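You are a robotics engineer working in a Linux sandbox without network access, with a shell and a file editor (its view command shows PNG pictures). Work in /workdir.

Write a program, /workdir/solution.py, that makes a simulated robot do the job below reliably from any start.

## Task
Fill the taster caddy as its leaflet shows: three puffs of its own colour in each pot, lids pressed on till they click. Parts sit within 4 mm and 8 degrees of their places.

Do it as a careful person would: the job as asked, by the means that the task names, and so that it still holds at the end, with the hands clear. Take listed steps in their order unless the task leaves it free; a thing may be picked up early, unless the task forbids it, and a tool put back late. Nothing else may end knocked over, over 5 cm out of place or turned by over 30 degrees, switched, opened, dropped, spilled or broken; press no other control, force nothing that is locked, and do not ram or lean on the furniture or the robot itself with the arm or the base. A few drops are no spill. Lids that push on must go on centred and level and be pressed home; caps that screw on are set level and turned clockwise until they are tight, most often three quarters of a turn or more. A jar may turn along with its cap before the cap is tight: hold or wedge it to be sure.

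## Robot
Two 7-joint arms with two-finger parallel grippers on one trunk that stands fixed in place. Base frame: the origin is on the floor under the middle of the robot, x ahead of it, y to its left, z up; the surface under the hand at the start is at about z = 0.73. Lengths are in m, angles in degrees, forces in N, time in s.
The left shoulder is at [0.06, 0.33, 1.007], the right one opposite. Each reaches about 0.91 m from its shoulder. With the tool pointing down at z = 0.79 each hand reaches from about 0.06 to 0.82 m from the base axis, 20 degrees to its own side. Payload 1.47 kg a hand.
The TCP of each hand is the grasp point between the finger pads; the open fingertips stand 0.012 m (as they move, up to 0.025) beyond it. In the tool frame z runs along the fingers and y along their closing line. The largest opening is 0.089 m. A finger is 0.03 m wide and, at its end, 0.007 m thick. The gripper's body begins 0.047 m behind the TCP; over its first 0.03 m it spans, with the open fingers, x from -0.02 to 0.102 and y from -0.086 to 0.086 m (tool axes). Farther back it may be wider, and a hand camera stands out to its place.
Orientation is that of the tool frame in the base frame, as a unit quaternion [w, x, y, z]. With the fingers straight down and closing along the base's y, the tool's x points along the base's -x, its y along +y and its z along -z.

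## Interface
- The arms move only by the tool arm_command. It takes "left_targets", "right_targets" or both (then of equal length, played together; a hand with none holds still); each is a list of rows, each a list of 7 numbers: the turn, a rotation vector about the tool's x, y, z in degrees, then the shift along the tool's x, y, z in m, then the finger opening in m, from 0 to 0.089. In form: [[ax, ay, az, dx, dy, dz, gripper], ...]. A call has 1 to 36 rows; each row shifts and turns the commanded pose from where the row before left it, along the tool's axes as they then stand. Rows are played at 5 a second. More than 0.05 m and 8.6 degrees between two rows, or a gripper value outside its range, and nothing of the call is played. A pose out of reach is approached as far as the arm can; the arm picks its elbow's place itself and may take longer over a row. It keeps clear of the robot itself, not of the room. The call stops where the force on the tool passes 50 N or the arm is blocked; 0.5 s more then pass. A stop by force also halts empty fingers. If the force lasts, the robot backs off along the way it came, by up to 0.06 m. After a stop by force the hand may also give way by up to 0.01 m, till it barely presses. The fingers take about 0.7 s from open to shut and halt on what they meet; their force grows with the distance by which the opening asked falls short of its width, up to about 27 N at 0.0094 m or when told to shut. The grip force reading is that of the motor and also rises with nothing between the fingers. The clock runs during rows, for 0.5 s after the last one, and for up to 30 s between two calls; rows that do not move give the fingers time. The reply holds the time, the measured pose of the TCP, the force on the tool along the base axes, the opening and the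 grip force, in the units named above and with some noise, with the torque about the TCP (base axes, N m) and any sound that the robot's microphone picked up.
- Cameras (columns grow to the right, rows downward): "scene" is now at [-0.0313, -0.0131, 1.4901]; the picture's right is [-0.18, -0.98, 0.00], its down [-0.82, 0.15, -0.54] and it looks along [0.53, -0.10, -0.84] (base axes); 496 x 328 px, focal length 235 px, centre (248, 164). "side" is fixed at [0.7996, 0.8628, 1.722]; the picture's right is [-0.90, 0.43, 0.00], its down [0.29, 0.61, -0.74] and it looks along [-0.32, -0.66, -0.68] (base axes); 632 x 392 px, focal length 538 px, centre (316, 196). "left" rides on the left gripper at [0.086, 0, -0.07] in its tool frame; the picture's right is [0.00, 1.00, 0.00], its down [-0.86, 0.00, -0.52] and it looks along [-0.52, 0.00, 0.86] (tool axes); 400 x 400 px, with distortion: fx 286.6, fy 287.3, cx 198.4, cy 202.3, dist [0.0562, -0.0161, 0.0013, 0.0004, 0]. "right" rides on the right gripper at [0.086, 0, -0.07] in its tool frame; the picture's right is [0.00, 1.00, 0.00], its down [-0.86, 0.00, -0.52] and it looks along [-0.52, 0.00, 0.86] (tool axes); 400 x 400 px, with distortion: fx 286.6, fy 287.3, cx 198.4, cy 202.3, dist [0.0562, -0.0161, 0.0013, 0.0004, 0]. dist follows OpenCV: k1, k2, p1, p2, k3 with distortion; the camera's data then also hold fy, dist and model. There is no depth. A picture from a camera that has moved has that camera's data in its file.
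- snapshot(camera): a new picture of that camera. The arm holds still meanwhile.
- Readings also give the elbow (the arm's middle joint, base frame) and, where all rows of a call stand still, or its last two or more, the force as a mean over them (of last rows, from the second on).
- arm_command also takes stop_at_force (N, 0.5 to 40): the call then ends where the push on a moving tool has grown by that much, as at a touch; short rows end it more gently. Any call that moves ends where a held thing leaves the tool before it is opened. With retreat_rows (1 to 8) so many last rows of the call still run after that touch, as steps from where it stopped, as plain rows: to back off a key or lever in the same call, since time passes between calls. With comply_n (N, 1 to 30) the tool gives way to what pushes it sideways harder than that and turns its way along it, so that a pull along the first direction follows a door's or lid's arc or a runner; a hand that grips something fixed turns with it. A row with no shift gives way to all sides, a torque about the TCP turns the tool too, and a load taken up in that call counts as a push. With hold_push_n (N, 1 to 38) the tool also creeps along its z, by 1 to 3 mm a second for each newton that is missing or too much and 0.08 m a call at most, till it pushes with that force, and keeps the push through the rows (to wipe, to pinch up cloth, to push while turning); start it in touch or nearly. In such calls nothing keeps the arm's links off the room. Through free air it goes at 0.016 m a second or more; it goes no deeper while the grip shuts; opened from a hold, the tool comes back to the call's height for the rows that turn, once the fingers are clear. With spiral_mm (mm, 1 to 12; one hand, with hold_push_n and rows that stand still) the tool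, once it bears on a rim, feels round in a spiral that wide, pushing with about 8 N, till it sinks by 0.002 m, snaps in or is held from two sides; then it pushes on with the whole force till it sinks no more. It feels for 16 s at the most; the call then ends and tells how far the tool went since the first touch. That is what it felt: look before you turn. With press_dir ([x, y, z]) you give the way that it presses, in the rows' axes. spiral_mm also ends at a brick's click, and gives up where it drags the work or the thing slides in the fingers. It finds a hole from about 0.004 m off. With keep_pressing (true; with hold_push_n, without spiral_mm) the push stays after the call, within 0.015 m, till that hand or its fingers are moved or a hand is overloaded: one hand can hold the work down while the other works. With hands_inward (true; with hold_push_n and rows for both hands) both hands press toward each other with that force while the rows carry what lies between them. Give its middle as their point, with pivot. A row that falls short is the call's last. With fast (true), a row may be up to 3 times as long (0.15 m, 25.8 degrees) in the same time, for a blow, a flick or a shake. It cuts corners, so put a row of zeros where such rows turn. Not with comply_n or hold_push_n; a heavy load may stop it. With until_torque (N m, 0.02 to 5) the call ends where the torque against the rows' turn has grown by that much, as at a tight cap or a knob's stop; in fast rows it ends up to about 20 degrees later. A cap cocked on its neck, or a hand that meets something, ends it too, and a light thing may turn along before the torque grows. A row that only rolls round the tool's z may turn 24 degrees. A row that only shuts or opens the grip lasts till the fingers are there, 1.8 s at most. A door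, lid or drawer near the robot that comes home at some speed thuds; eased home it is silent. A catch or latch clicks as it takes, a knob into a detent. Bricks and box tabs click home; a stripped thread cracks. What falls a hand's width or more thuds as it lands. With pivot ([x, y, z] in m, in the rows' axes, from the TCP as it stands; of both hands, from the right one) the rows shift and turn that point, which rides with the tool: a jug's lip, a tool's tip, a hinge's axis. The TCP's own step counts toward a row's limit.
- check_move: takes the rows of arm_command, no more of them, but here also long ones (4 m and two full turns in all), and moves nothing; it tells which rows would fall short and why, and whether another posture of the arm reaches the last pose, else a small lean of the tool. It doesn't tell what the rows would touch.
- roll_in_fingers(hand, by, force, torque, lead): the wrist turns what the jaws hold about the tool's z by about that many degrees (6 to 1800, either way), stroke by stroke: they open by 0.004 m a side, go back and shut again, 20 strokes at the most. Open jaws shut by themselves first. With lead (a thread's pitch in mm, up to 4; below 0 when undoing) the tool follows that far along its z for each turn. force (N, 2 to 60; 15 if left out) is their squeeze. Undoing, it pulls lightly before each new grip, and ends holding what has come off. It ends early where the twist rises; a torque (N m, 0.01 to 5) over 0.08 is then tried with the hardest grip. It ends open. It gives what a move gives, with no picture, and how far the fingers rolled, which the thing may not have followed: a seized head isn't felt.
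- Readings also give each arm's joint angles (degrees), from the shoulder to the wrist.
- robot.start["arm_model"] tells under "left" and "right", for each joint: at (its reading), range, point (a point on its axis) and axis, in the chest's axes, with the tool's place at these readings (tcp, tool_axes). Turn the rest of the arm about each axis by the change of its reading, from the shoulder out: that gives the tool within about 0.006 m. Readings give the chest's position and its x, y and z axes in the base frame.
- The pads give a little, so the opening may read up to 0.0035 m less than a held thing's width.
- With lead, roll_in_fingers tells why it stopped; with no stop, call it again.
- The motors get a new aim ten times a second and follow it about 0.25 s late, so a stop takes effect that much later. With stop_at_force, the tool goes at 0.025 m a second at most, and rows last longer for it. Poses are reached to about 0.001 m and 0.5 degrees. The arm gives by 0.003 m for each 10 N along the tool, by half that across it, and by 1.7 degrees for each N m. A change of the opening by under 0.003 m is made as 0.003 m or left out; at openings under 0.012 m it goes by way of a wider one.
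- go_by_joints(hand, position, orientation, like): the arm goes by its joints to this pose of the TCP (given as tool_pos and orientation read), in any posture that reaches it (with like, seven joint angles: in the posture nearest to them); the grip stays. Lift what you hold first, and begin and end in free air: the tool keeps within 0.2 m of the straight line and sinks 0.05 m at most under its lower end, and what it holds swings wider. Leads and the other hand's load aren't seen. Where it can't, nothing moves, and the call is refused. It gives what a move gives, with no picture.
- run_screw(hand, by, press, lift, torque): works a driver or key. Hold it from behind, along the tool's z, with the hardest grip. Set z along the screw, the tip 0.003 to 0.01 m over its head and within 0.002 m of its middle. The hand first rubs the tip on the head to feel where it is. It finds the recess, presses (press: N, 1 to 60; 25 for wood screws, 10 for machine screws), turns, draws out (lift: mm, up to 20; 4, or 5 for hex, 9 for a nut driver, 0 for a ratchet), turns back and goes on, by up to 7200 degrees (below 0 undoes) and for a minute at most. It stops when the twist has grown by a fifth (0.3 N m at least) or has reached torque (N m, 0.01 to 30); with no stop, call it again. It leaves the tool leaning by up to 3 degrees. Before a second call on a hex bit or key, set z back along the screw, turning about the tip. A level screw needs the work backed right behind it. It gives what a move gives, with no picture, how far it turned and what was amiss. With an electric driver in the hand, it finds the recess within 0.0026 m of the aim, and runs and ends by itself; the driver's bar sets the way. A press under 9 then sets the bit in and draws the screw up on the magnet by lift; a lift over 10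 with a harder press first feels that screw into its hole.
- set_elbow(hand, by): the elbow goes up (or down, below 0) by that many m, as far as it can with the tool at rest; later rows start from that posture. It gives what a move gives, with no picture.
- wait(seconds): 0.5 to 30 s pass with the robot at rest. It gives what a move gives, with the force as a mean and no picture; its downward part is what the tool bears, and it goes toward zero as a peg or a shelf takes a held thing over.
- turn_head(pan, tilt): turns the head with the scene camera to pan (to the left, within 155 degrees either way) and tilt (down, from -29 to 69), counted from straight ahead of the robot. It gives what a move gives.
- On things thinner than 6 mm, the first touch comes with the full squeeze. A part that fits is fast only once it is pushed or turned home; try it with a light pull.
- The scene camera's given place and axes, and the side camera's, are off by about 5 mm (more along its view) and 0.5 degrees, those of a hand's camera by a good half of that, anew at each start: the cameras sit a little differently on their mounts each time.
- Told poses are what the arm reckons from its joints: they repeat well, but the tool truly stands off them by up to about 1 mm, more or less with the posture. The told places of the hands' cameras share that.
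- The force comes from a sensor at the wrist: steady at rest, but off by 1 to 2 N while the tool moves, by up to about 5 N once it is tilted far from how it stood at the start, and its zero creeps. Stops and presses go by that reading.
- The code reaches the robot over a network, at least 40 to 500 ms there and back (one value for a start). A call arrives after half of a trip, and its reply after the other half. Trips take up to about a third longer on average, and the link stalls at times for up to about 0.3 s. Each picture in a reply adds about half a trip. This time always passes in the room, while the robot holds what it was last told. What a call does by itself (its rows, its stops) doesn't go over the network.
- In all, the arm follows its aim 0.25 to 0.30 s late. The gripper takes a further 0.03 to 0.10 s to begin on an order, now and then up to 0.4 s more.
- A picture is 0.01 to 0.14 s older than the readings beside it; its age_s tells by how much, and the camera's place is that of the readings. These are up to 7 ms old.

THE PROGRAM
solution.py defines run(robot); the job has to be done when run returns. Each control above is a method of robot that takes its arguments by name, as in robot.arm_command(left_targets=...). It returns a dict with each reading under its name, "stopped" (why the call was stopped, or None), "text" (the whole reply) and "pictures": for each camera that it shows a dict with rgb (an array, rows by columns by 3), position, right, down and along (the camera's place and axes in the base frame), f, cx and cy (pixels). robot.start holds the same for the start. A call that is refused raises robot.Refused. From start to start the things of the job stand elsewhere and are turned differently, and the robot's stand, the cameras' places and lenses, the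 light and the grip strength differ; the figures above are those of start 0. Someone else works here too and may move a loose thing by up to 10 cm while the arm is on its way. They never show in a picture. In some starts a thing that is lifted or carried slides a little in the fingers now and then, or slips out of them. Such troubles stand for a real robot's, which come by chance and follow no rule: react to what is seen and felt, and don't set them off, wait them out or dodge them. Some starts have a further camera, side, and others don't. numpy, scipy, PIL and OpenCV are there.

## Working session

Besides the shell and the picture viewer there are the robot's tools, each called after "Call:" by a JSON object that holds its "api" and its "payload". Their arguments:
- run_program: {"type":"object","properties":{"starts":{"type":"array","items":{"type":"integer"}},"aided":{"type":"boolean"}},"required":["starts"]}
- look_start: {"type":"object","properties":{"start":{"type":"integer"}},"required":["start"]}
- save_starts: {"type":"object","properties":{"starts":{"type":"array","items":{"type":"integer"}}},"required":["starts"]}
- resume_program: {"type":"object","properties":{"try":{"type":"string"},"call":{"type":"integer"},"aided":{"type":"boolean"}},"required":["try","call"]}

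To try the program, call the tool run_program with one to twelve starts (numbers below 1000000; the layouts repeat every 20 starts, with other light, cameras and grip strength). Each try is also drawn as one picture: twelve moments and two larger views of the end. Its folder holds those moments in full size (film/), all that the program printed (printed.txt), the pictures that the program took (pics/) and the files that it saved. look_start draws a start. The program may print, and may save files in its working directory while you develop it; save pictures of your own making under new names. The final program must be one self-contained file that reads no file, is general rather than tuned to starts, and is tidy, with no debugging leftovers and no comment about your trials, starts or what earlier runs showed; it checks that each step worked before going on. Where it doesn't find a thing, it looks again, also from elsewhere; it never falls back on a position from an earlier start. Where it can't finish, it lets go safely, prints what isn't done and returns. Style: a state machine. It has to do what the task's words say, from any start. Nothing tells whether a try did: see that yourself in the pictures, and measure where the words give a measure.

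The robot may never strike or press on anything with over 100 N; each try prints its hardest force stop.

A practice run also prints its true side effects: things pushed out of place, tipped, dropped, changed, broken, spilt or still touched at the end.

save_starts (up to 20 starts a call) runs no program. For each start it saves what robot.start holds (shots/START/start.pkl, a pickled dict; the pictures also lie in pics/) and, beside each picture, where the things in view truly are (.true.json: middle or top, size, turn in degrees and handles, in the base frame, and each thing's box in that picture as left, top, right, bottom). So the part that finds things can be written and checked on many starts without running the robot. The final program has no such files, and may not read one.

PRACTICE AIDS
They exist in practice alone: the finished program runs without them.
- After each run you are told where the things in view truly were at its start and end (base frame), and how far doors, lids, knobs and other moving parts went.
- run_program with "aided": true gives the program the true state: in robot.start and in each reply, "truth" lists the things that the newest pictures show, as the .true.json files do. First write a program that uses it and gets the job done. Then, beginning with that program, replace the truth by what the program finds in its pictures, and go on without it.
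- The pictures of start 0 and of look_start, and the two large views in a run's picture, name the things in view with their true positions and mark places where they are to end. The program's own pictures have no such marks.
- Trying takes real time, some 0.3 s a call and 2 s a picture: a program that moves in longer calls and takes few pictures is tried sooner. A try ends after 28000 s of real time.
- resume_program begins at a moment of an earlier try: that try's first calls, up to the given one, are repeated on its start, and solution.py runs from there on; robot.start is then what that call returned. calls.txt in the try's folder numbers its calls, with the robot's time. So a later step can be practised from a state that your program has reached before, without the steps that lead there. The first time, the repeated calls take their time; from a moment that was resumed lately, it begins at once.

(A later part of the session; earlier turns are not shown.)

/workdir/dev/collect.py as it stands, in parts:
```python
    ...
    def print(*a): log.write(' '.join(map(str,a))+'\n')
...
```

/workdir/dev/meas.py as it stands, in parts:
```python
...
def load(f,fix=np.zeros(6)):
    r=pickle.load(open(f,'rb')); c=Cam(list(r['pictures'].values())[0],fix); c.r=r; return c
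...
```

Call:
{"api": "run_program", "payload": {"starts": [136,137,138,139,140,141,142,143]}}

```text
start 136: the program ran to its end; ended at 910 s after 669 calls; force stops 0; side effects: none; picture: runs/043_start136/film.png
truly, at the start (base frame, m): cheese pot middle [0.659, 0.04, 0.756], turned -71.0 degrees; cheese puff middle [0.49, 0.457, 0.75], turned 48.0 degrees; cheese puff middle [0.449, 0.405, 0.75], turned -173.0 degrees; cheese puff middle [0.517, 0.419, 0.75], turned 59.0 degrees; chilli pot middle [0.452, -0.323, 0.753], turned 77.0 degrees; chilli puff middle [0.481, 0.392, 0.75], turned 155.0 degrees; chilli puff middle [0.464, 0.347, 0.75], turned 119.0 degrees; chilli puff middle [0.522, 0.375, 0.75], turned -62.0 degrees; seaweed pot middle [0.443, -0.21, 0.756], turned 103.0 degrees; seaweed puff middle [0.551, 0.444, 0.75], turned 173.0 degrees; seaweed puff middle [0.572, 0.385, 0.75], turned 153.0 degrees; seaweed puff middle [0.53, 0.333, 0.75], turned -161.0 degrees; taster sign middle [0.624, -0.13, 0.773], turned -90.0 degrees; yellow pot lid middle [0.423, -0.112, 0.743], turned -2.0 degrees; red pot lid middle [0.635, -0.251, 0.743], turned -27.0 degrees; green pot lid middle [0.533, -0.245, 0.743], turned -90.0 degrees
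truly, at the end (base frame, m): cheese pot middle [0.526, 0.196, 0.76], turned -61.0 degrees; cheese puff middle [0.518, 0.186, 0.754], turned -95.0 degrees; cheese puff middle [0.536, 0.189, 0.754], turned 46.0 degrees; cheese puff middle [0.517, 0.203, 0.753], turned -118.0 degrees; chilli pot middle [0.526, 0.119, 0.76], turned 106.0 degrees; chilli puff middle [0.532, 0.128, 0.754], turned 110.0 degrees; chilli puff middle [0.53, 0.108, 0.754], turned 106.0 degrees; chilli puff middle [0.516, 0.119, 0.754], turned -135.0 degrees; seaweed pot middle [0.525, 0.044, 0.76], turned 113.0 degrees; seaweed puff middle [0.537, 0.041, 0.753], turned 160.0 degrees; seaweed puff middle [0.514, 0.039, 0.754], turned -18.0 degrees; seaweed puff middle [0.518, 0.054, 0.754], turned 131.0 degrees; taster sign middle [0.583, 0.121, 0.777], turned -90.0 degrees; yellow pot lid middle [0.526, 0.196, 0.775], turned 29.0 degrees; red pot lid middle [0.526, 0.119, 0.775], turned -26.0 degrees; green pot lid middle [0.525, 0.044, 0.775], turned -79.0 degrees
The caddy is filled.

start 137: the program ran to its end; ended at 1010 s after 696 calls; force stops 0; side effects: none; picture: runs/043_start137/film.png
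truly, at the start (base frame, m): cheese pot middle [0.648, -0.147, 0.756], turned -112.0 degrees; cheese puff middle [0.49, 0.307, 0.75], turned 48.0 degrees; cheese puff middle [0.449, 0.255, 0.75], turned -173.0 degrees; cheese puff middle [0.517, 0.269, 0.75], turned 59.0 degrees; chilli pot middle [0.335, -0.432, 0.754], turned -84.0 degrees; chilli puff middle [0.481, 0.242, 0.75], turned 155.0 degrees; chilli puff middle [0.464, 0.197, 0.75], turned 119.0 degrees; chilli puff middle [0.522, 0.225, 0.75], turned -62.0 degrees; seaweed pot middle [0.455, -0.389, 0.756], turned -34.0 degrees; seaweed puff middle [0.551, 0.294, 0.75], turned 173.0 degrees; seaweed puff middle [0.571, 0.235, 0.75], turned 153.0 degrees; seaweed puff middle [0.53, 0.183, 0.75], turned -161.0 degrees; taster sign middle [0.624, -0.28, 0.773], turned -90.0 degrees; yellow pot lid middle [0.338, -0.155, 0.742], turned -30.0 degrees; red pot lid middle [0.571, -0.243, 0.743], turned -105.0 degrees; green pot lid middle [0.539, -0.419, 0.743], turned -74.0 degrees
truly, at the end (base frame, m): cheese pot middle [0.526, 0.046, 0.76], turned -101.0 degrees; cheese puff middle [0.514, 0.043, 0.754], turned -35.0 degrees; cheese puff middle [0.532, 0.041, 0.753], turned 113.0 degrees; cheese puff middle [0.524, 0.056, 0.753], turned 28.0 degrees; chilli pot middle [0.526, -0.03, 0.76], turned 38.0 degrees; chilli puff middle [0.518, -0.022, 0.753], turned 144.0 degrees; chilli puff middle [0.524, -0.041, 0.754], turned 91.0 degrees; chilli puff middle [0.537, -0.031, 0.753], turned 86.0 degrees; seaweed pot middle [0.526, -0.106, 0.76], turned 7.0 degrees; seaweed puff middle [0.527, -0.115, 0.753], turned 158.0 degrees; seaweed puff middle [0.532, -0.098, 0.754], turned -4.0 degrees; seaweed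 puff middle [0.515, -0.105, 0.754], turned 88.0 degrees; taster sign middle [0.584, -0.031, 0.777], turned -90.0 degrees; yellow pot lid middle [0.526, 0.046, 0.775], turned 1.0 degrees; red pot lid middle [0.526, -0.03, 0.775], turned -114.0 degrees; green pot lid middle [0.526, -0.106, 0.775], turned -35.0 degrees
The caddy is filled.

start 138: the program ran to its end; ended at 1033 s after 720 calls; force stops 0; side effects: none; picture: runs/043_start138/film.png
truly, at the start (base frame, m): cheese pot middle [0.323, -0.133, 0.756], turned -101.0 degrees; cheese puff middle [0.44, 0.407, 0.75], turned 48.0 degrees; cheese puff middle [0.399, 0.355, 0.75], turned -173.0 degrees; cheese puff middle [0.467, 0.369, 0.75], turned 59.0 degrees; chilli pot middle [0.343, 0.07, 0.756], turned 28.0 degrees; chilli puff middle [0.431, 0.342, 0.75], turned 155.0 degrees; chilli puff middle [0.414, 0.297, 0.75], turned 119.0 degrees; chilli puff middle [0.472, 0.325, 0.75], turned -62.0 degrees; seaweed pot middle [0.356, -0.28, 0.756], turned -45.0 degrees; seaweed puff middle [0.501, 0.394, 0.75], turned 173.0 degrees; seaweed puff middle [0.522, 0.335, 0.75], turned 153.0 degrees; seaweed puff middle [0.48, 0.283, 0.75], turned -161.0 degrees; taster sign middle [0.574, -0.18, 0.773], turned -90.0 degrees; yellow pot lid middle [0.344, -0.045, 0.743], turned 5.0 degrees; red pot lid middle [0.464, -0.198, 0.743], turned -54.0 degrees; green pot lid middle [0.483, -0.295, 0.743], turned -90.0 degrees
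truly, at the end (base frame, m): cheese pot middle [0.475, 0.146, 0.76], turned -91.0 degrees; cheese puff middle [0.474, 0.158, 0.754], turned -127.0 degrees; cheese puff middle [0.487, 0.15, 0.754], turned 96.0 degrees; cheese puff middle [0.478, 0.135, 0.753], turned 80.0 degrees; chilli pot middle [0.476, 0.069, 0.76], turned 38.0 degrees; chilli puff middle [0.464, 0.069, 0.753], turned 3.0 degrees; chilli puff middle [0.481, 0.064, 0.754], turned 130.0 degrees; chilli puff middle [0.478, 0.079, 0.753], turned 16.0 degrees; seaweed pot middle [0.475, -0.006, 0.76], turned -22.0 degrees; seaweed puff middle [0.485, -0.012, 0.754], turned 11.0 degrees; seaweed puff middle [0.483, 0.004, 0.754], turned -52.0 degrees; seaweed puff middle [0.467, 0.002, 0.753], turned 159.0 degrees; taster sign middle [0.535, 0.07, 0.777], turned -90.0 degrees; yellow pot lid middle [0.475, 0.146, 0.775], turned 35.0 degrees; red pot lid middle [0.476, 0.069, 0.775], turned -44.0 degrees; green pot lid middle [0.475, -0.006, 0.775], turned -60.0 degrees
GRASP, the sign: it slipped out of the fingers
The caddy is filled.

start 139: the program ran to its end; ended at 915 s after 670 calls; force stops 0; side effects: none; picture: runs/043_start139/film.png
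truly, at the start (base frame, m): cheese pot middle [0.443, -0.021, 0.756], turned -56.0 degrees; cheese puff middle [0.54, 0.257, 0.75], turned 48.0 degrees; cheese puff middle [0.499, 0.205, 0.75], turned -173.0 degrees; cheese puff middle [0.567, 0.219, 0.75], turned 59.0 degrees; chilli pot middle [0.568, -0.25, 0.756], turned 172.0 degrees; chilli puff middle [0.531, 0.192, 0.75], turned 155.0 degrees; chilli puff middle [0.514, 0.147, 0.75], turned 119.0 degrees; chilli puff middle [0.572, 0.175, 0.75], turned -62.0 degrees; seaweed pot middle [0.483, -0.445, 0.756], turned -90.0 degrees; seaweed puff middle [0.601, 0.244, 0.75], turned 173.0 degrees; seaweed puff middle [0.621, 0.185, 0.75], turned 153.0 degrees; seaweed puff middle [0.58, 0.133, 0.75], turned -161.0 degrees; taster sign middle [0.674, -0.33, 0.773], turned -90.0 degrees; yellow pot lid middle [0.39, -0.287, 0.743], turned 94.0 degrees; red pot lid middle [0.729, -0.36, 0.742], turned -38.0 degrees; green pot lid middle [0.475, -0.364, 0.743], turned -43.0 degrees
truly, at the end (base frame, m): cheese pot middle [0.575, -0.003, 0.76], turned -45.0 degrees; cheese puff middle [0.563, -0.004, 0.754], turned -30.0 degrees; cheese puff middle [0.58, -0.012, 0.754], turned 51.0 degrees; cheese puff middle [0.576, 0.005, 0.754], turned -9.0 degrees; chilli pot middle [0.576, -0.08, 0.76], turned -167.0 degrees; chilli puff middle [0.567, -0.079, 0.754], turned 146.0 degrees; chilli puff middle [0.586, -0.074, 0.755], turned 64.0 degrees; chilli puff middle [0.579, -0.09, 0.754], turned -71.0 degrees; seaweed pot middle [0.576, -0.156, 0.76], turned -50.0 degrees; seaweed puff middle [0.573, -0.166, 0.753], turned 145.0 degrees; seaweed puff middle [0.581, -0.149, 0.754], turned -35.0 degrees; seaweed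 puff middle [0.564, -0.153, 0.754], turned -141.0 degrees; taster sign middle [0.63, -0.08, 0.777], turned -90.0 degrees; yellow pot lid middle [0.575, -0.003, 0.775], turned 124.0 degrees; red pot lid middle [0.576, -0.08, 0.775], turned -57.0 degrees; green pot lid middle [0.576, -0.156, 0.775], turned -23.0 degrees
The caddy is filled.

start 140: the program ran to its end; ended at 983 s after 695 calls; force stops 0; side effects: none; picture: runs/043_start140/film.png
truly, at the start (base frame, m): cheese pot middle [0.376, -0.424, 0.753], turned 148.0 degrees; cheese puff middle [0.44, 0.357, 0.75], turned 48.0 degrees; cheese puff middle [0.399, 0.305, 0.75], turned -173.0 degrees; cheese puff middle [0.467, 0.319, 0.75], turned 59.0 degrees; chilli pot middle [0.591, -0.352, 0.756], turned 142.0 degrees; chilli puff middle [0.431, 0.292, 0.75], turned 155.0 degrees; chilli puff middle [0.414, 0.247, 0.75], turned 119.0 degrees; chilli puff middle [0.472, 0.275, 0.75], turned -62.0 degrees; seaweed pot middle [0.383, -0.345, 0.756], turned -90.0 degrees; seaweed puff middle [0.501, 0.344, 0.75], turned 173.0 degrees; seaweed puff middle [0.521, 0.285, 0.75], turned 153.0 degrees; seaweed puff middle [0.48, 0.233, 0.75], turned -161.0 degrees; taster sign middle [0.574, -0.23, 0.773], turned -90.0 degrees; yellow pot lid middle [0.31, -0.02, 0.743], turned -166.0 degrees; red pot lid middle [0.473, -0.192, 0.743], turned 165.0 degrees; green pot lid middle [0.466, -0.354, 0.743], turned -45.0 degrees
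truly, at the end (base frame, m): cheese pot middle [0.476, 0.096, 0.76], turned -143.0 degrees; cheese puff middle [0.483, 0.087, 0.753], turned -55.0 degrees; cheese puff middle [0.482, 0.106, 0.754], turned 115.0 degrees; cheese puff middle [0.463, 0.096, 0.754], turned 72.0 degrees; chilli pot middle [0.475, 0.02, 0.76], turned 172.0 degrees; chilli puff middle [0.477, 0.032, 0.754], turned 133.0 degrees; chilli puff middle [0.486, 0.018, 0.753], turned 152.0 degrees; chilli puff middle [0.466, 0.02, 0.754], turned -24.0 degrees; seaweed pot middle [0.475, -0.056, 0.76], turned -61.0 degrees; seaweed puff middle [0.481, -0.065, 0.754], turned 141.0 degrees; seaweed puff middle [0.481, -0.047, 0.754], turned -7.0 degrees; seaweed puff middle [0.464, -0.057, 0.754], turned 98.0 degrees; taster sign middle [0.533, 0.02, 0.777], turned -90.0 degrees; yellow pot lid middle [0.476, 0.096, 0.775], turned -146.0 degrees; red pot lid middle [0.475, 0.02, 0.775], turned 174.0 degrees; green pot lid middle [0.475, -0.056, 0.775], turned -16.0 degrees
GRASP, the red lid: it is not between the fingers
The caddy is filled.

start 141: the program ran to its end; ended at 1019 s after 775 calls; force stops 0; side effects: none; picture: runs/043_start141/film.png
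truly, at the start (base frame, m): cheese pot middle [0.451, -0.245, 0.756], turned -147.0 degrees; cheese puff middle [0.59, 0.257, 0.75], turned 48.0 degrees; cheese puff middle [0.549, 0.205, 0.75], turned -173.0 degrees; cheese puff middle [0.617, 0.219, 0.75], turned 59.0 degrees; chilli pot middle [0.454, -0.445, 0.756], turned -28.0 degrees; chilli puff middle [0.581, 0.192, 0.75], turned 155.0 degrees; chilli puff middle [0.564, 0.147, 0.75], turned 119.0 degrees; chilli puff middle [0.622, 0.175, 0.75], turned -62.0 degrees; seaweed pot middle [0.553, -0.465, 0.756], turned 142.0 degrees; seaweed puff middle [0.651, 0.244, 0.75], turned 173.0 degrees; seaweed puff middle [0.671, 0.184, 0.75], turned 153.0 degrees; seaweed puff middle [0.63, 0.133, 0.75], turned -161.0 degrees; taster sign middle [0.724, -0.33, 0.773], turned -90.0 degrees; yellow pot lid middle [0.66, -0.291, 0.743], turned 50.0 degrees; red pot lid middle [0.781, -0.418, 0.742], turned -7.0 degrees; green pot lid middle [0.633, -0.445, 0.743], turned -90.0 degrees
truly, at the end (base frame, m): cheese pot middle [0.626, -0.004, 0.76], turned -127.0 degrees; cheese puff middle [0.624, -0.012, 0.754], turned -38.0 degrees; cheese puff middle [0.637, -0.002, 0.753], turned -137.0 degrees; cheese puff middle [0.616, 0.001, 0.754], turned -78.0 degrees; chilli pot middle [0.626, -0.08, 0.76], turned 11.0 degrees; chilli puff middle [0.625, -0.091, 0.756], turned -155.0 degrees; chilli puff middle [0.631, -0.071, 0.754], turned -165.0 degrees; chilli puff middle [0.614, -0.077, 0.754], turned -5.0 degrees; seaweed pot middle [0.626, -0.155, 0.76], turned 175.0 degrees; seaweed puff middle [0.615, -0.152, 0.753], turned 157.0 degrees; seaweed puff middle [0.637, -0.155, 0.754], turned -83.0 degrees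; seaweed puff middle [0.624, -0.167, 0.754], turned 46.0 degrees; taster sign middle [0.68, -0.08, 0.777], turned -90.0 degrees; yellow pot lid middle [0.626, -0.004, 0.775], turned 49.0 degrees; red pot lid middle [0.626, -0.08, 0.775], turned 123.0 degrees; green pot lid middle [0.626, -0.155, 0.775], turned -60.0 degrees
INSERT, the red pot: it does not go in
GRASP, the green pot: it is not between the fingers
The caddy is filled.

start 142: the program ran to its end; ended at 1204 s after 695 calls; force stops 0; side effects: none; picture: runs/043_start142/film.png
truly, at the start (base frame, m): cheese pot middle [0.667, -0.4, 0.756], turned 133.0 degrees; cheese puff middle [0.54, 0.357, 0.75], turned 48.0 degrees; cheese puff middle [0.499, 0.305, 0.75], turned -173.0 degrees; cheese puff middle [0.567, 0.319, 0.75], turned 59.0 degrees; chilli pot middle [0.42, 0.014, 0.756], turned 56.0 degrees; chilli puff middle [0.531, 0.292, 0.75], turned 155.0 degrees; chilli puff middle [0.514, 0.247, 0.75], turned 119.0 degrees; chilli puff middle [0.572, 0.275, 0.75], turned -62.0 degrees; seaweed pot middle [0.475, -0.27, 0.756], turned 60.0 degrees; seaweed puff middle [0.601, 0.344, 0.75], turned 173.0 degrees; seaweed puff middle [0.621, 0.285, 0.75], turned 153.0 degrees; seaweed puff middle [0.58, 0.233, 0.75], turned -161.0 degrees; taster sign middle [0.674, -0.23, 0.773], turned -90.0 degrees; yellow pot lid middle [0.651, -0.147, 0.743], turned -1.0 degrees; red pot lid middle [0.399, -0.092, 0.743], turned -115.0 degrees; green pot lid middle [0.53, -0.367, 0.743], turned 132.0 degrees
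truly, at the end (base frame, m): cheese pot middle [0.576, 0.096, 0.76], turned -179.0 degrees; cheese puff middle [0.581, 0.106, 0.754], turned -34.0 degrees; cheese puff middle [0.579, 0.087, 0.754], turned 73.0 degrees; cheese puff middle [0.566, 0.097, 0.754], turned 82.0 degrees; chilli pot middle [0.576, 0.021, 0.76], turned 46.0 degrees; chilli puff middle [0.578, 0.012, 0.753], turned -132.0 degrees; chilli puff middle [0.579, 0.008, 0.768], turned -58.0 degrees; chilli puff middle [0.565, 0.023, 0.754], turned -14.0 degrees; seaweed pot middle [0.576, -0.055, 0.76], turned 80.0 degrees; seaweed puff middle [0.581, -0.062, 0.754], turned 141.0 degrees; seaweed puff middle [0.575, -0.044, 0.753], turned -111.0 degrees; seaweed puff middle [0.563, -0.054, 0.754], turned 112.0 degrees; taster sign middle [0.635, 0.021, 0.777], turned -90.0 degrees; yellow pot lid middle [0.576, 0.096, 0.775], turned 19.0 degrees; red pot lid middle [0.576, 0.021, 0.775], turned -122.0 degrees; green pot lid middle [0.576, -0.055, 0.775], turned 161.0 degrees
The caddy is filled.

start 143: the program ran to its end; ended at 838 s after 682 calls; force stops 0; side effects: none; picture: runs/043_start143/film.png
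truly, at the start (base frame, m): cheese pot middle [0.303, -0.138, 0.756], turned 70.0 degrees; cheese puff middle [0.44, 0.457, 0.75], turned 48.0 degrees; cheese puff middle [0.399, 0.405, 0.75], turned -173.0 degrees; cheese puff middle [0.467, 0.419, 0.75], turned 59.0 degrees; chilli pot middle [0.596, -0.208, 0.756], turned 99.0 degrees; chilli puff middle [0.431, 0.392, 0.75], turned 155.0 degrees; chilli puff middle [0.414, 0.347, 0.75], turned 119.0 degrees; chilli puff middle [0.472, 0.375, 0.75], turned -62.0 degrees; seaweed pot middle [0.401, -0.195, 0.756], turned 93.0 degrees; seaweed puff middle [0.501, 0.444, 0.75], turned 173.0 degrees; seaweed puff middle [0.522, 0.385, 0.75], turned 153.0 degrees; seaweed puff middle [0.48, 0.333, 0.75], turned -161.0 degrees; taster sign middle [0.574, -0.13, 0.773], turned -90.0 degrees; yellow pot lid middle [0.424, -0.083, 0.743], turned -11.0 degrees; red pot lid middle [0.52, -0.145, 0.743], turned -174.0 degrees; green pot lid middle [0.483, -0.245, 0.743], turned -90.0 degrees
truly, at the end (base frame, m): cheese pot middle [0.476, 0.196, 0.76], turned 80.0 degrees; cheese puff middle [0.486, 0.199, 0.753], turned 164.0 degrees; cheese puff middle [0.472, 0.184, 0.754], turned 76.0 degrees; cheese puff middle [0.466, 0.203, 0.754], turned 41.0 degrees; chilli pot middle [0.476, 0.12, 0.76], turned 129.0 degrees; chilli puff middle [0.466, 0.121, 0.753], turned 104.0 degrees; chilli puff middle [0.482, 0.129, 0.754], turned 75.0 degrees; chilli puff middle [0.476, 0.107, 0.753], turned -93.0 degrees; seaweed pot middle [0.476, 0.044, 0.76], turned 104.0 degrees; seaweed puff middle [0.48, 0.033, 0.754], turned 153.0 degrees; seaweed puff middle [0.466, 0.044, 0.754], turned -5.0 degrees; seaweed puff middle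 [0.481, 0.052, 0.754], turned 105.0 degrees; taster sign middle [0.535, 0.12, 0.777], turned -90.0 degrees; yellow pot lid middle [0.476, 0.196, 0.775], turned 19.0 degrees; red pot lid middle [0.476, 0.12, 0.775], turned 156.0 degrees; green pot lid middle [0.476, 0.044, 0.775], turned -70.0 degrees
The caddy is filled.
```

```bash
cd /workdir && ls runs/043_start142 runs/043_start142/film && ls runs/043_start142/pics | grep png | tr '\n' ' ' && cat runs/043_start142/printed.txt && cat dev/pics.py && python3 - <<'E'
import json,glob
f=sorted(glob.glob('shots/0/pics/*scene*.true.json'))
print(f)
d=json.load(open(f[0]))
print(json.dumps(d)[:3000])
E
```

```text
runs/043_start142:
calls.txt
film
film.png
pics
printed.txt
solution.py

runs/043_start142/film:
00_0s.png
01_43s.png
02_76s.png
03_129s.png
04_204s.png
05_284s.png
06_438s.png
07_579s.png
08_713s.png
09_879s.png
10_1027s.png
11_1204s.png
000_left.png 000_right.png 000_scene.png 000_side.png 005_scene.png 009_left.png 012_left.png 016_left.png 021_left.png 025_left.png 032_right.png 035_right.png 039_right.png 044_right.png 048_right.png 051_right.png 056_right.png 060_right.png 064_right.png 069_left.png 073_left.png 077_left.png 080_left.png 084_left.png 089_right.png 093_right.png 098_left.png 103_right.png 106_right.png 112_right.png 130_right.png 138_right.png 141_right.png 145_right.png 148_right.png 152_right.png 169_right.png 179_right.png 183_right.png 186_right.png 189_right.png 194_right.png 210_right.png 218_right.png 222_right.png 226_left.png 229_left.png 234_left.png 250_left.png 263_left.png 266_left.png 269_left.png 273_left.png 289_left.png 300_left.png 303_left.png 307_left.png 311_left.png 325_left.png 337_left.png 340_left.png 344_left.png 348_left.png 364_left.png 375_left.png 378_left.png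 382_left.png 386_left.png 401_left.png 411_left.png 414_left.png 417_left.png 421_left.png 434_left.png 443_left.png 447_left.png 450_left.png 454_left.png 469_left.png 481_left.png 484_left.png 487_left.png 491_left.png 504_left.png 514_left.png 518_left.png 521_left.png 525_left.png 540_left.png 551_left.png 554_left.png 558_left.png 563_right.png 579_right.png 588_right.png 591_right.png 619_right.png 622_right.png 627_right.png 641_right.png 650_right.png 653_right.png 674_right.png 677_right.png 681_right.png 697_right.png 706_right.png 709_right.png 732_right.png 748_right.png 755_right.png The caddy is filled.
import sys,glob,json,cv2,numpy as np
exec(open('/workdir/dev/data.py').read())
run=sys.argv[1]; ns=[int(a) for a in sys.argv[2].split(',')]; cols=int(sys.argv[3]) if len(sys.argv)>3 else 4
ims=[]
for n in ns:
    f=glob.glob(f'/workdir/runs/{run}/pics/{n:03d}_*.png')[0]
    im=cv2.imread(f)[...,::-1].astype(float); im=np.clip(im*230/np.percentile(im,99),0,255).astype(np.uint8)
    ims.append(label(im[::-1,::-1].copy(),f.split('/')[-1]))
os.makedirs('/tmp/v',exist_ok=True); tile(ims,cols,'/tmp/v/m.png')
['shots/0/pics/000_scene.true.json']
{"time_s": 0.0, "things": [{"name": "cheese pot", "centre": [0.376, -0.424, 0.753], "size": [0.051, 0.051, 0.036], "yaw": 148.0, "tilt": 15, "foot_top_z": [0.727, 0.779], "box": [329, 154, 343, 170]}, {"name": "cheese puff", "centre": [0.44, 0.357, 0.75], "size": [0.016, 0.016, 0.016], "yaw": 48.0, "tilt": 0, "foot_top_z": [0.742, 0.758]}, {"name": "cheese puff", "centre": [0.399, 0.305, 0.75], "size": [0.016, 0.016, 0.016], "yaw": -173.0, "tilt": 0, "foot_top_z": [0.742, 0.758]}, {"name": "cheese puff", "centre": [0.467, 0.319, 0.75], "size": [0.016, 0.016, 0.016], "yaw": 59.0, "tilt": 0, "foot_top_z": [0.742, 0.758]}, {"name":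 "chilli pot", "centre": [0.591, -0.352, 0.756], "size": [0.051, 0.051, 0.036], "yaw": 142.0, "tilt": 0, "foot_top_z": [0.738, 0.774], "box": [295, 115, 308, 129]}, {"name": "chilli puff", "centre": [0.431, 0.292, 0.75], "size": [0.016, 0.016, 0.016], "yaw": 155.0, "tilt": 0, "foot_top_z": [0.742, 0.758]}, {"name": "chilli puff", "centre": [0.414, 0.247, 0.75], "size": [0.016, 0.016, 0.016], "yaw": 119.0, "tilt": 0, "foot_top_z": [0.742, 0.758]}, {"name": "chilli puff", "centre": [0.472, 0.275, 0.75], "size": [0.016, 0.016, 0.016], "yaw": -62.0, "tilt": 0, "foot_top_z": [0.742, 0.758]}, {"name": "seaweed pot", "centre": [0.383, -0.345, 0.756], "size": [0.051, 0.051, 0.036], "yaw": -90.0, "tilt": 0, "foot_top_z": [0.738, 0.774], "box": [309, 155, 324, 171]}, {"name": "seaweed puff", "centre": [0.501, 0.344, 0.75], "size": [0.016, 0.016, 0.016], "yaw": 173.0, "tilt": 0, "foot_top_z": [0.742, 0.758]}, {"name": "seaweed puff", "centre": [0.521, 0.285, 0.75], "size": [0.016, 0.016, 0.016], "yaw": 153.0, "tilt": 0, "foot_top_z": [0.742, 0.758]}, {"name": "seaweed puff", "centre": [0.48, 0.233, 0.75], "size": [0.016, 0.016, 0.016], "yaw": -161.0, "tilt": 0, "foot_top_z": [0.742, 0.758]}, {"name": "taster sign", "centre": [0.574, -0.23, 0.773], "size": [0.07, 0.003, 0.07], "yaw": -90.0, "tilt": 2, "foot_top_z": [0.738, 0.808], "box": [265, 119, 283, 132]}, {"name": "yellow pot lid", "centre": [0.31, -0.02, 0.743], "size": [0.057, 0.057, 0.01], "yaw": -166.0, "tilt": 0, "foot_top_z": [0.738, 0.748], "box": [225, 190, 241, 206]}, {"name": "red pot lid", "centre": [0.473, -0.192, 0.743], "size": [0.057, 0.057, 0.01], "yaw": 165.0, "tilt": 0, "foot_top_z": [0.738, 0.748], "box": [263, 146, 277, 159]}, {"name": "green pot lid", "centre": [0.466, -0.354, 0.743], "size": [0.057, 0.057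, 0.01], "yaw": -45.0, "tilt": 0, "foot_top_z": [0.738, 0.748], "box": [303, 141, 318, 154]}]}
```

View /workdir/runs/043_start142/film.png

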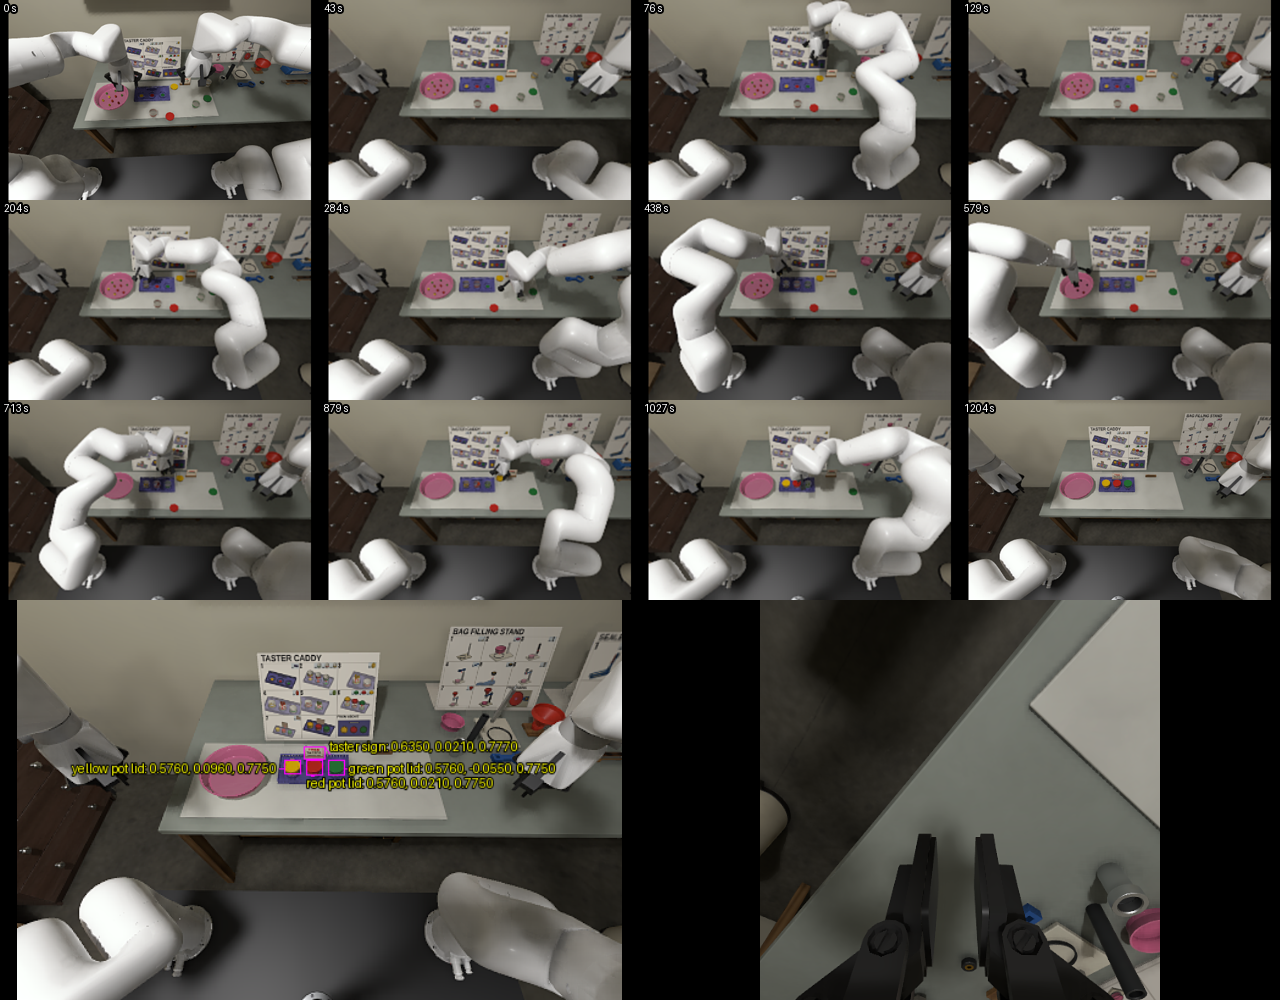

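```bash
cd /workdir && python3 dev/pics.py 043_start142 364,375,401,411,434,443,447,554,622,627,641,650 4 && grep -n "class \|def " solution.py | head -200
```

```text
27:def make_pose(at, yaw=0.0, tilt=(0.0, 0.0)):
31:def frame(pose):
35:def to_world(pose, points):
39:def to_local(pose, points):
43:def wrap(angle):
47:def bearing(vector):
51:def toward(angle):
55:def tilt_of(axis):
61:def pose_of(at, axes, near_yaw=0.0):
67:def compose(outer, inner):
71:def relative(outer, pose):
76:def leaning(at, yaw, lean):
81:def shifted(pose, by):
85:def at_height(pose, z):
89:def with_yaw(pose, yaw):
93:def slope(pose):
97:def gap(a, b):
101:def circle(radius, height, count=48):
106:def lathe(*profile):
110:def grid(xs, ys, zs):
114:def finger_reach(opening):
119:def finger_parts(opening, side):
129:def hand_points(opening):
138:class View:
141:    def __init__(self, picture, mount=np.zeros(6), white=np.ones(3)):
153:    def remount(self, mount):
157:    def balance(self, white):
161:    def without(self, bodies, margin=4):
173:    def seen_from(self, pose):
179:    def project(self, points):
190:    def ground(self, pixels, z):
197:    def scale(self, point):
204:class Hand:
207:    def __init__(self, robot, side):
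215:    def read(self, reply):
226:    def wrist(self, pose):
233:    def stretch(self, pose):
237:    def bend(self, pose):
244:    def wound(self, pose):
249:    def reaches(self, pose):
255:    def drawn_in(self, pose):
261:    def row(self, start, goal):
266:    def rows(self, path, step, turn=8.0):
274:    def play(self, rows, **options):
283:    def can_follow(self, path):
287:    def rest(self, count):
290:    def move(self, *path, step=0.045, rest=0, **options):
293:    def lift_elbow(self):
298:    def unwind(self):
305:    def nudge(self, by):
308:    def settle(self, pose):
315:    def feel(self, pose, step=0.0015, force=3.0):
320:    def set_grip(self, opening):
329:    def holds(self):
332:    def look(self):
337:def viewpoint(target, yaw, slant, distance, off_axis=31.0):
354:def white_point(view):
364:def colour_mask(view, colour):
377:def tint(view, colour):
384:def sample(image, pixels):
408:def silhouette(body):
410:    def outline(pose, view):
423:def crown(pose, view):
430:def band_edges(pose, view):
438:def caddy_edges(pose, view):
451:def sign_border(pose, view):
460:def flat_border(pose, view):
465:class Feature:
468:    def __init__(self, outline, colour, mix=None):
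471:    def strength(self, view, pixels):
479:    def match(self, pose, view, reach):
502:class Blot(Feature):
505:    def strength(self, view, pixels):
510:class Lip(Feature):
513:    def strength(self, view, pixels):
518:class Line(Feature):
521:    def strength(self, view, pixels):
526:class Fit:
533:    def __init__(self, features, views, guess, spread, reach=0.008, remount=False):
551:    def misses(self, state):
559:    def improve(self, tolerance):
579:def patches(view, colour, z):
592:def share(view, colour, pixels, hidden=0):
598:def disc_score(view, colour, centres, axes, radius, half):
607:def band_score(view, colour, centres, axes):
617:def lettering(view, pose):
626:def red_frames(view):
642:def guesses(view, kind, colour, allowed, most, lift=0.0, lean=0):
683:def right_way_round(views, pot):
685:    def contrast(pose, view):
691:    def worth(pose):
698:def spot_leaflet(view, caddy):
700:    def border(inset):
706:    def contrast(pose):
716:def puff_colour(view, pose):
725:def coloured_floor(view, pot, colour):
733:def puffs_on(spots):
743:class Kind:
770:class Part:
773:    def __init__(self, kind, colour):
777:    def __str__(self):
780:    def is_round(self):
783:    def feature(self, pose):
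793:    def points(self):
796:    def toppled(self):
799:    def fit(self, views, guess, spread=None, reach=0.008):
811:    def spot(self, view, allowed, anyhow=False):
830:def tube(at, inner, outer, top, flare=0.0):
832:    def distance(points):
838:def block(pose, xs, ys, top):
842:    def distance(points):
848:def ramp(pose, half):
850:    def distance(points):
856:def solid_of(part):
864:def clearance(points, solids):
868:def grip_at(kind, yaw, pitch=0.0):
874:def corner_grip(kind, pitch):
881:def grips(part):
899:def fingertips(pose, width):
904:def hands_for(part, pose, hold):
910:class Bench:
913:    def __init__(self):
923:    def known(self, without=None):
926:    def all_known(self):
930:    def filling(self, colour):
933:    def move_caddy(self, pose):
939:    def widen(self, pose):
944:    def within(self, points):
947:    def behind(self):
953:    def next_door(self, part):
960:    def floor(self, points):
968:    def solids(self, without=None):
984:    def seat(self, part):
993:    def room_in_pot(self, colour):
1001:    def is_seated(self, part):
1009:    def best_stance(self, hand, poses, opening, solids, plenty=0.012):
1020:    def stance_to_place(self, hand, part, hold):
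1029:    def free_spot(self, part):
1035:    def stance_to_right(self, hand, part, hold):
1053:    def off_floor(self, pose, kind):
1059:    def plan_grasp(self, hands, part):
1080:    def outlooks(self, hand, part):
1094:    def route(self, hand, goal, load=None):
1111:class State(Enum):
1132:class Setback(Exception):
1136:class CaddyLost(Setback):
1140:class Job:
1145:    def __init__(self, robot):
1152:    def run(self):
1168:    def follow(self, path, step=0.045):
1178:    def mind_hold(self):
1189:    def route(self, goal):
1195:    def go(self, goal):
1205:    def park(self):
1208:    def use(self, hand):
1217:    def nearest(self, *places):
1222:    def rise(self, by):
1225:    def plan_stance(self):
1232:    def hover(self, stance):
1239:    def lower(self, stance):
1253:    def let_go(self):
1260:    def unhidden(self, view, subject=None):
1266:    def fit_caddy(self, view, guess):
1271:    def spot_caddy(self, view, features, near_yaw=0.0):
1279:    def notice(self, view):
1293:    def may_lie(self, part, view, centres):
1314:    def scan(self, missing, near, distance, most):
1343:    def measure(self, part):
1363:    def look_over(self, missing, place):
1375:    def look_in_bowl(self):
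1378:    def look_in_pot(self, colour, yaw):
1393:    def mind_slide(self, view):
1402:    def clicks(self):
1405:    def touch(self, pose):
1413:    def find_caddy(self):
1428:    def calibrate(self):
1450:    def survey(self):
1462:    def choose(self):
1470:    def locate(self):
1493:    def search(self):
1514:    def grasp(self):
1554:    def set_right(self):
1567:    def hand_over(self):
1596:    def carry(self):
1618:    def insert(self):
1625:    def check(self):
1643:    def track_caddy(self):
1655:    def press(self):
1682:    def recover(self):
1696:    def put_back(self):
1708:    def finish(self):
1721:def run(robot):
```

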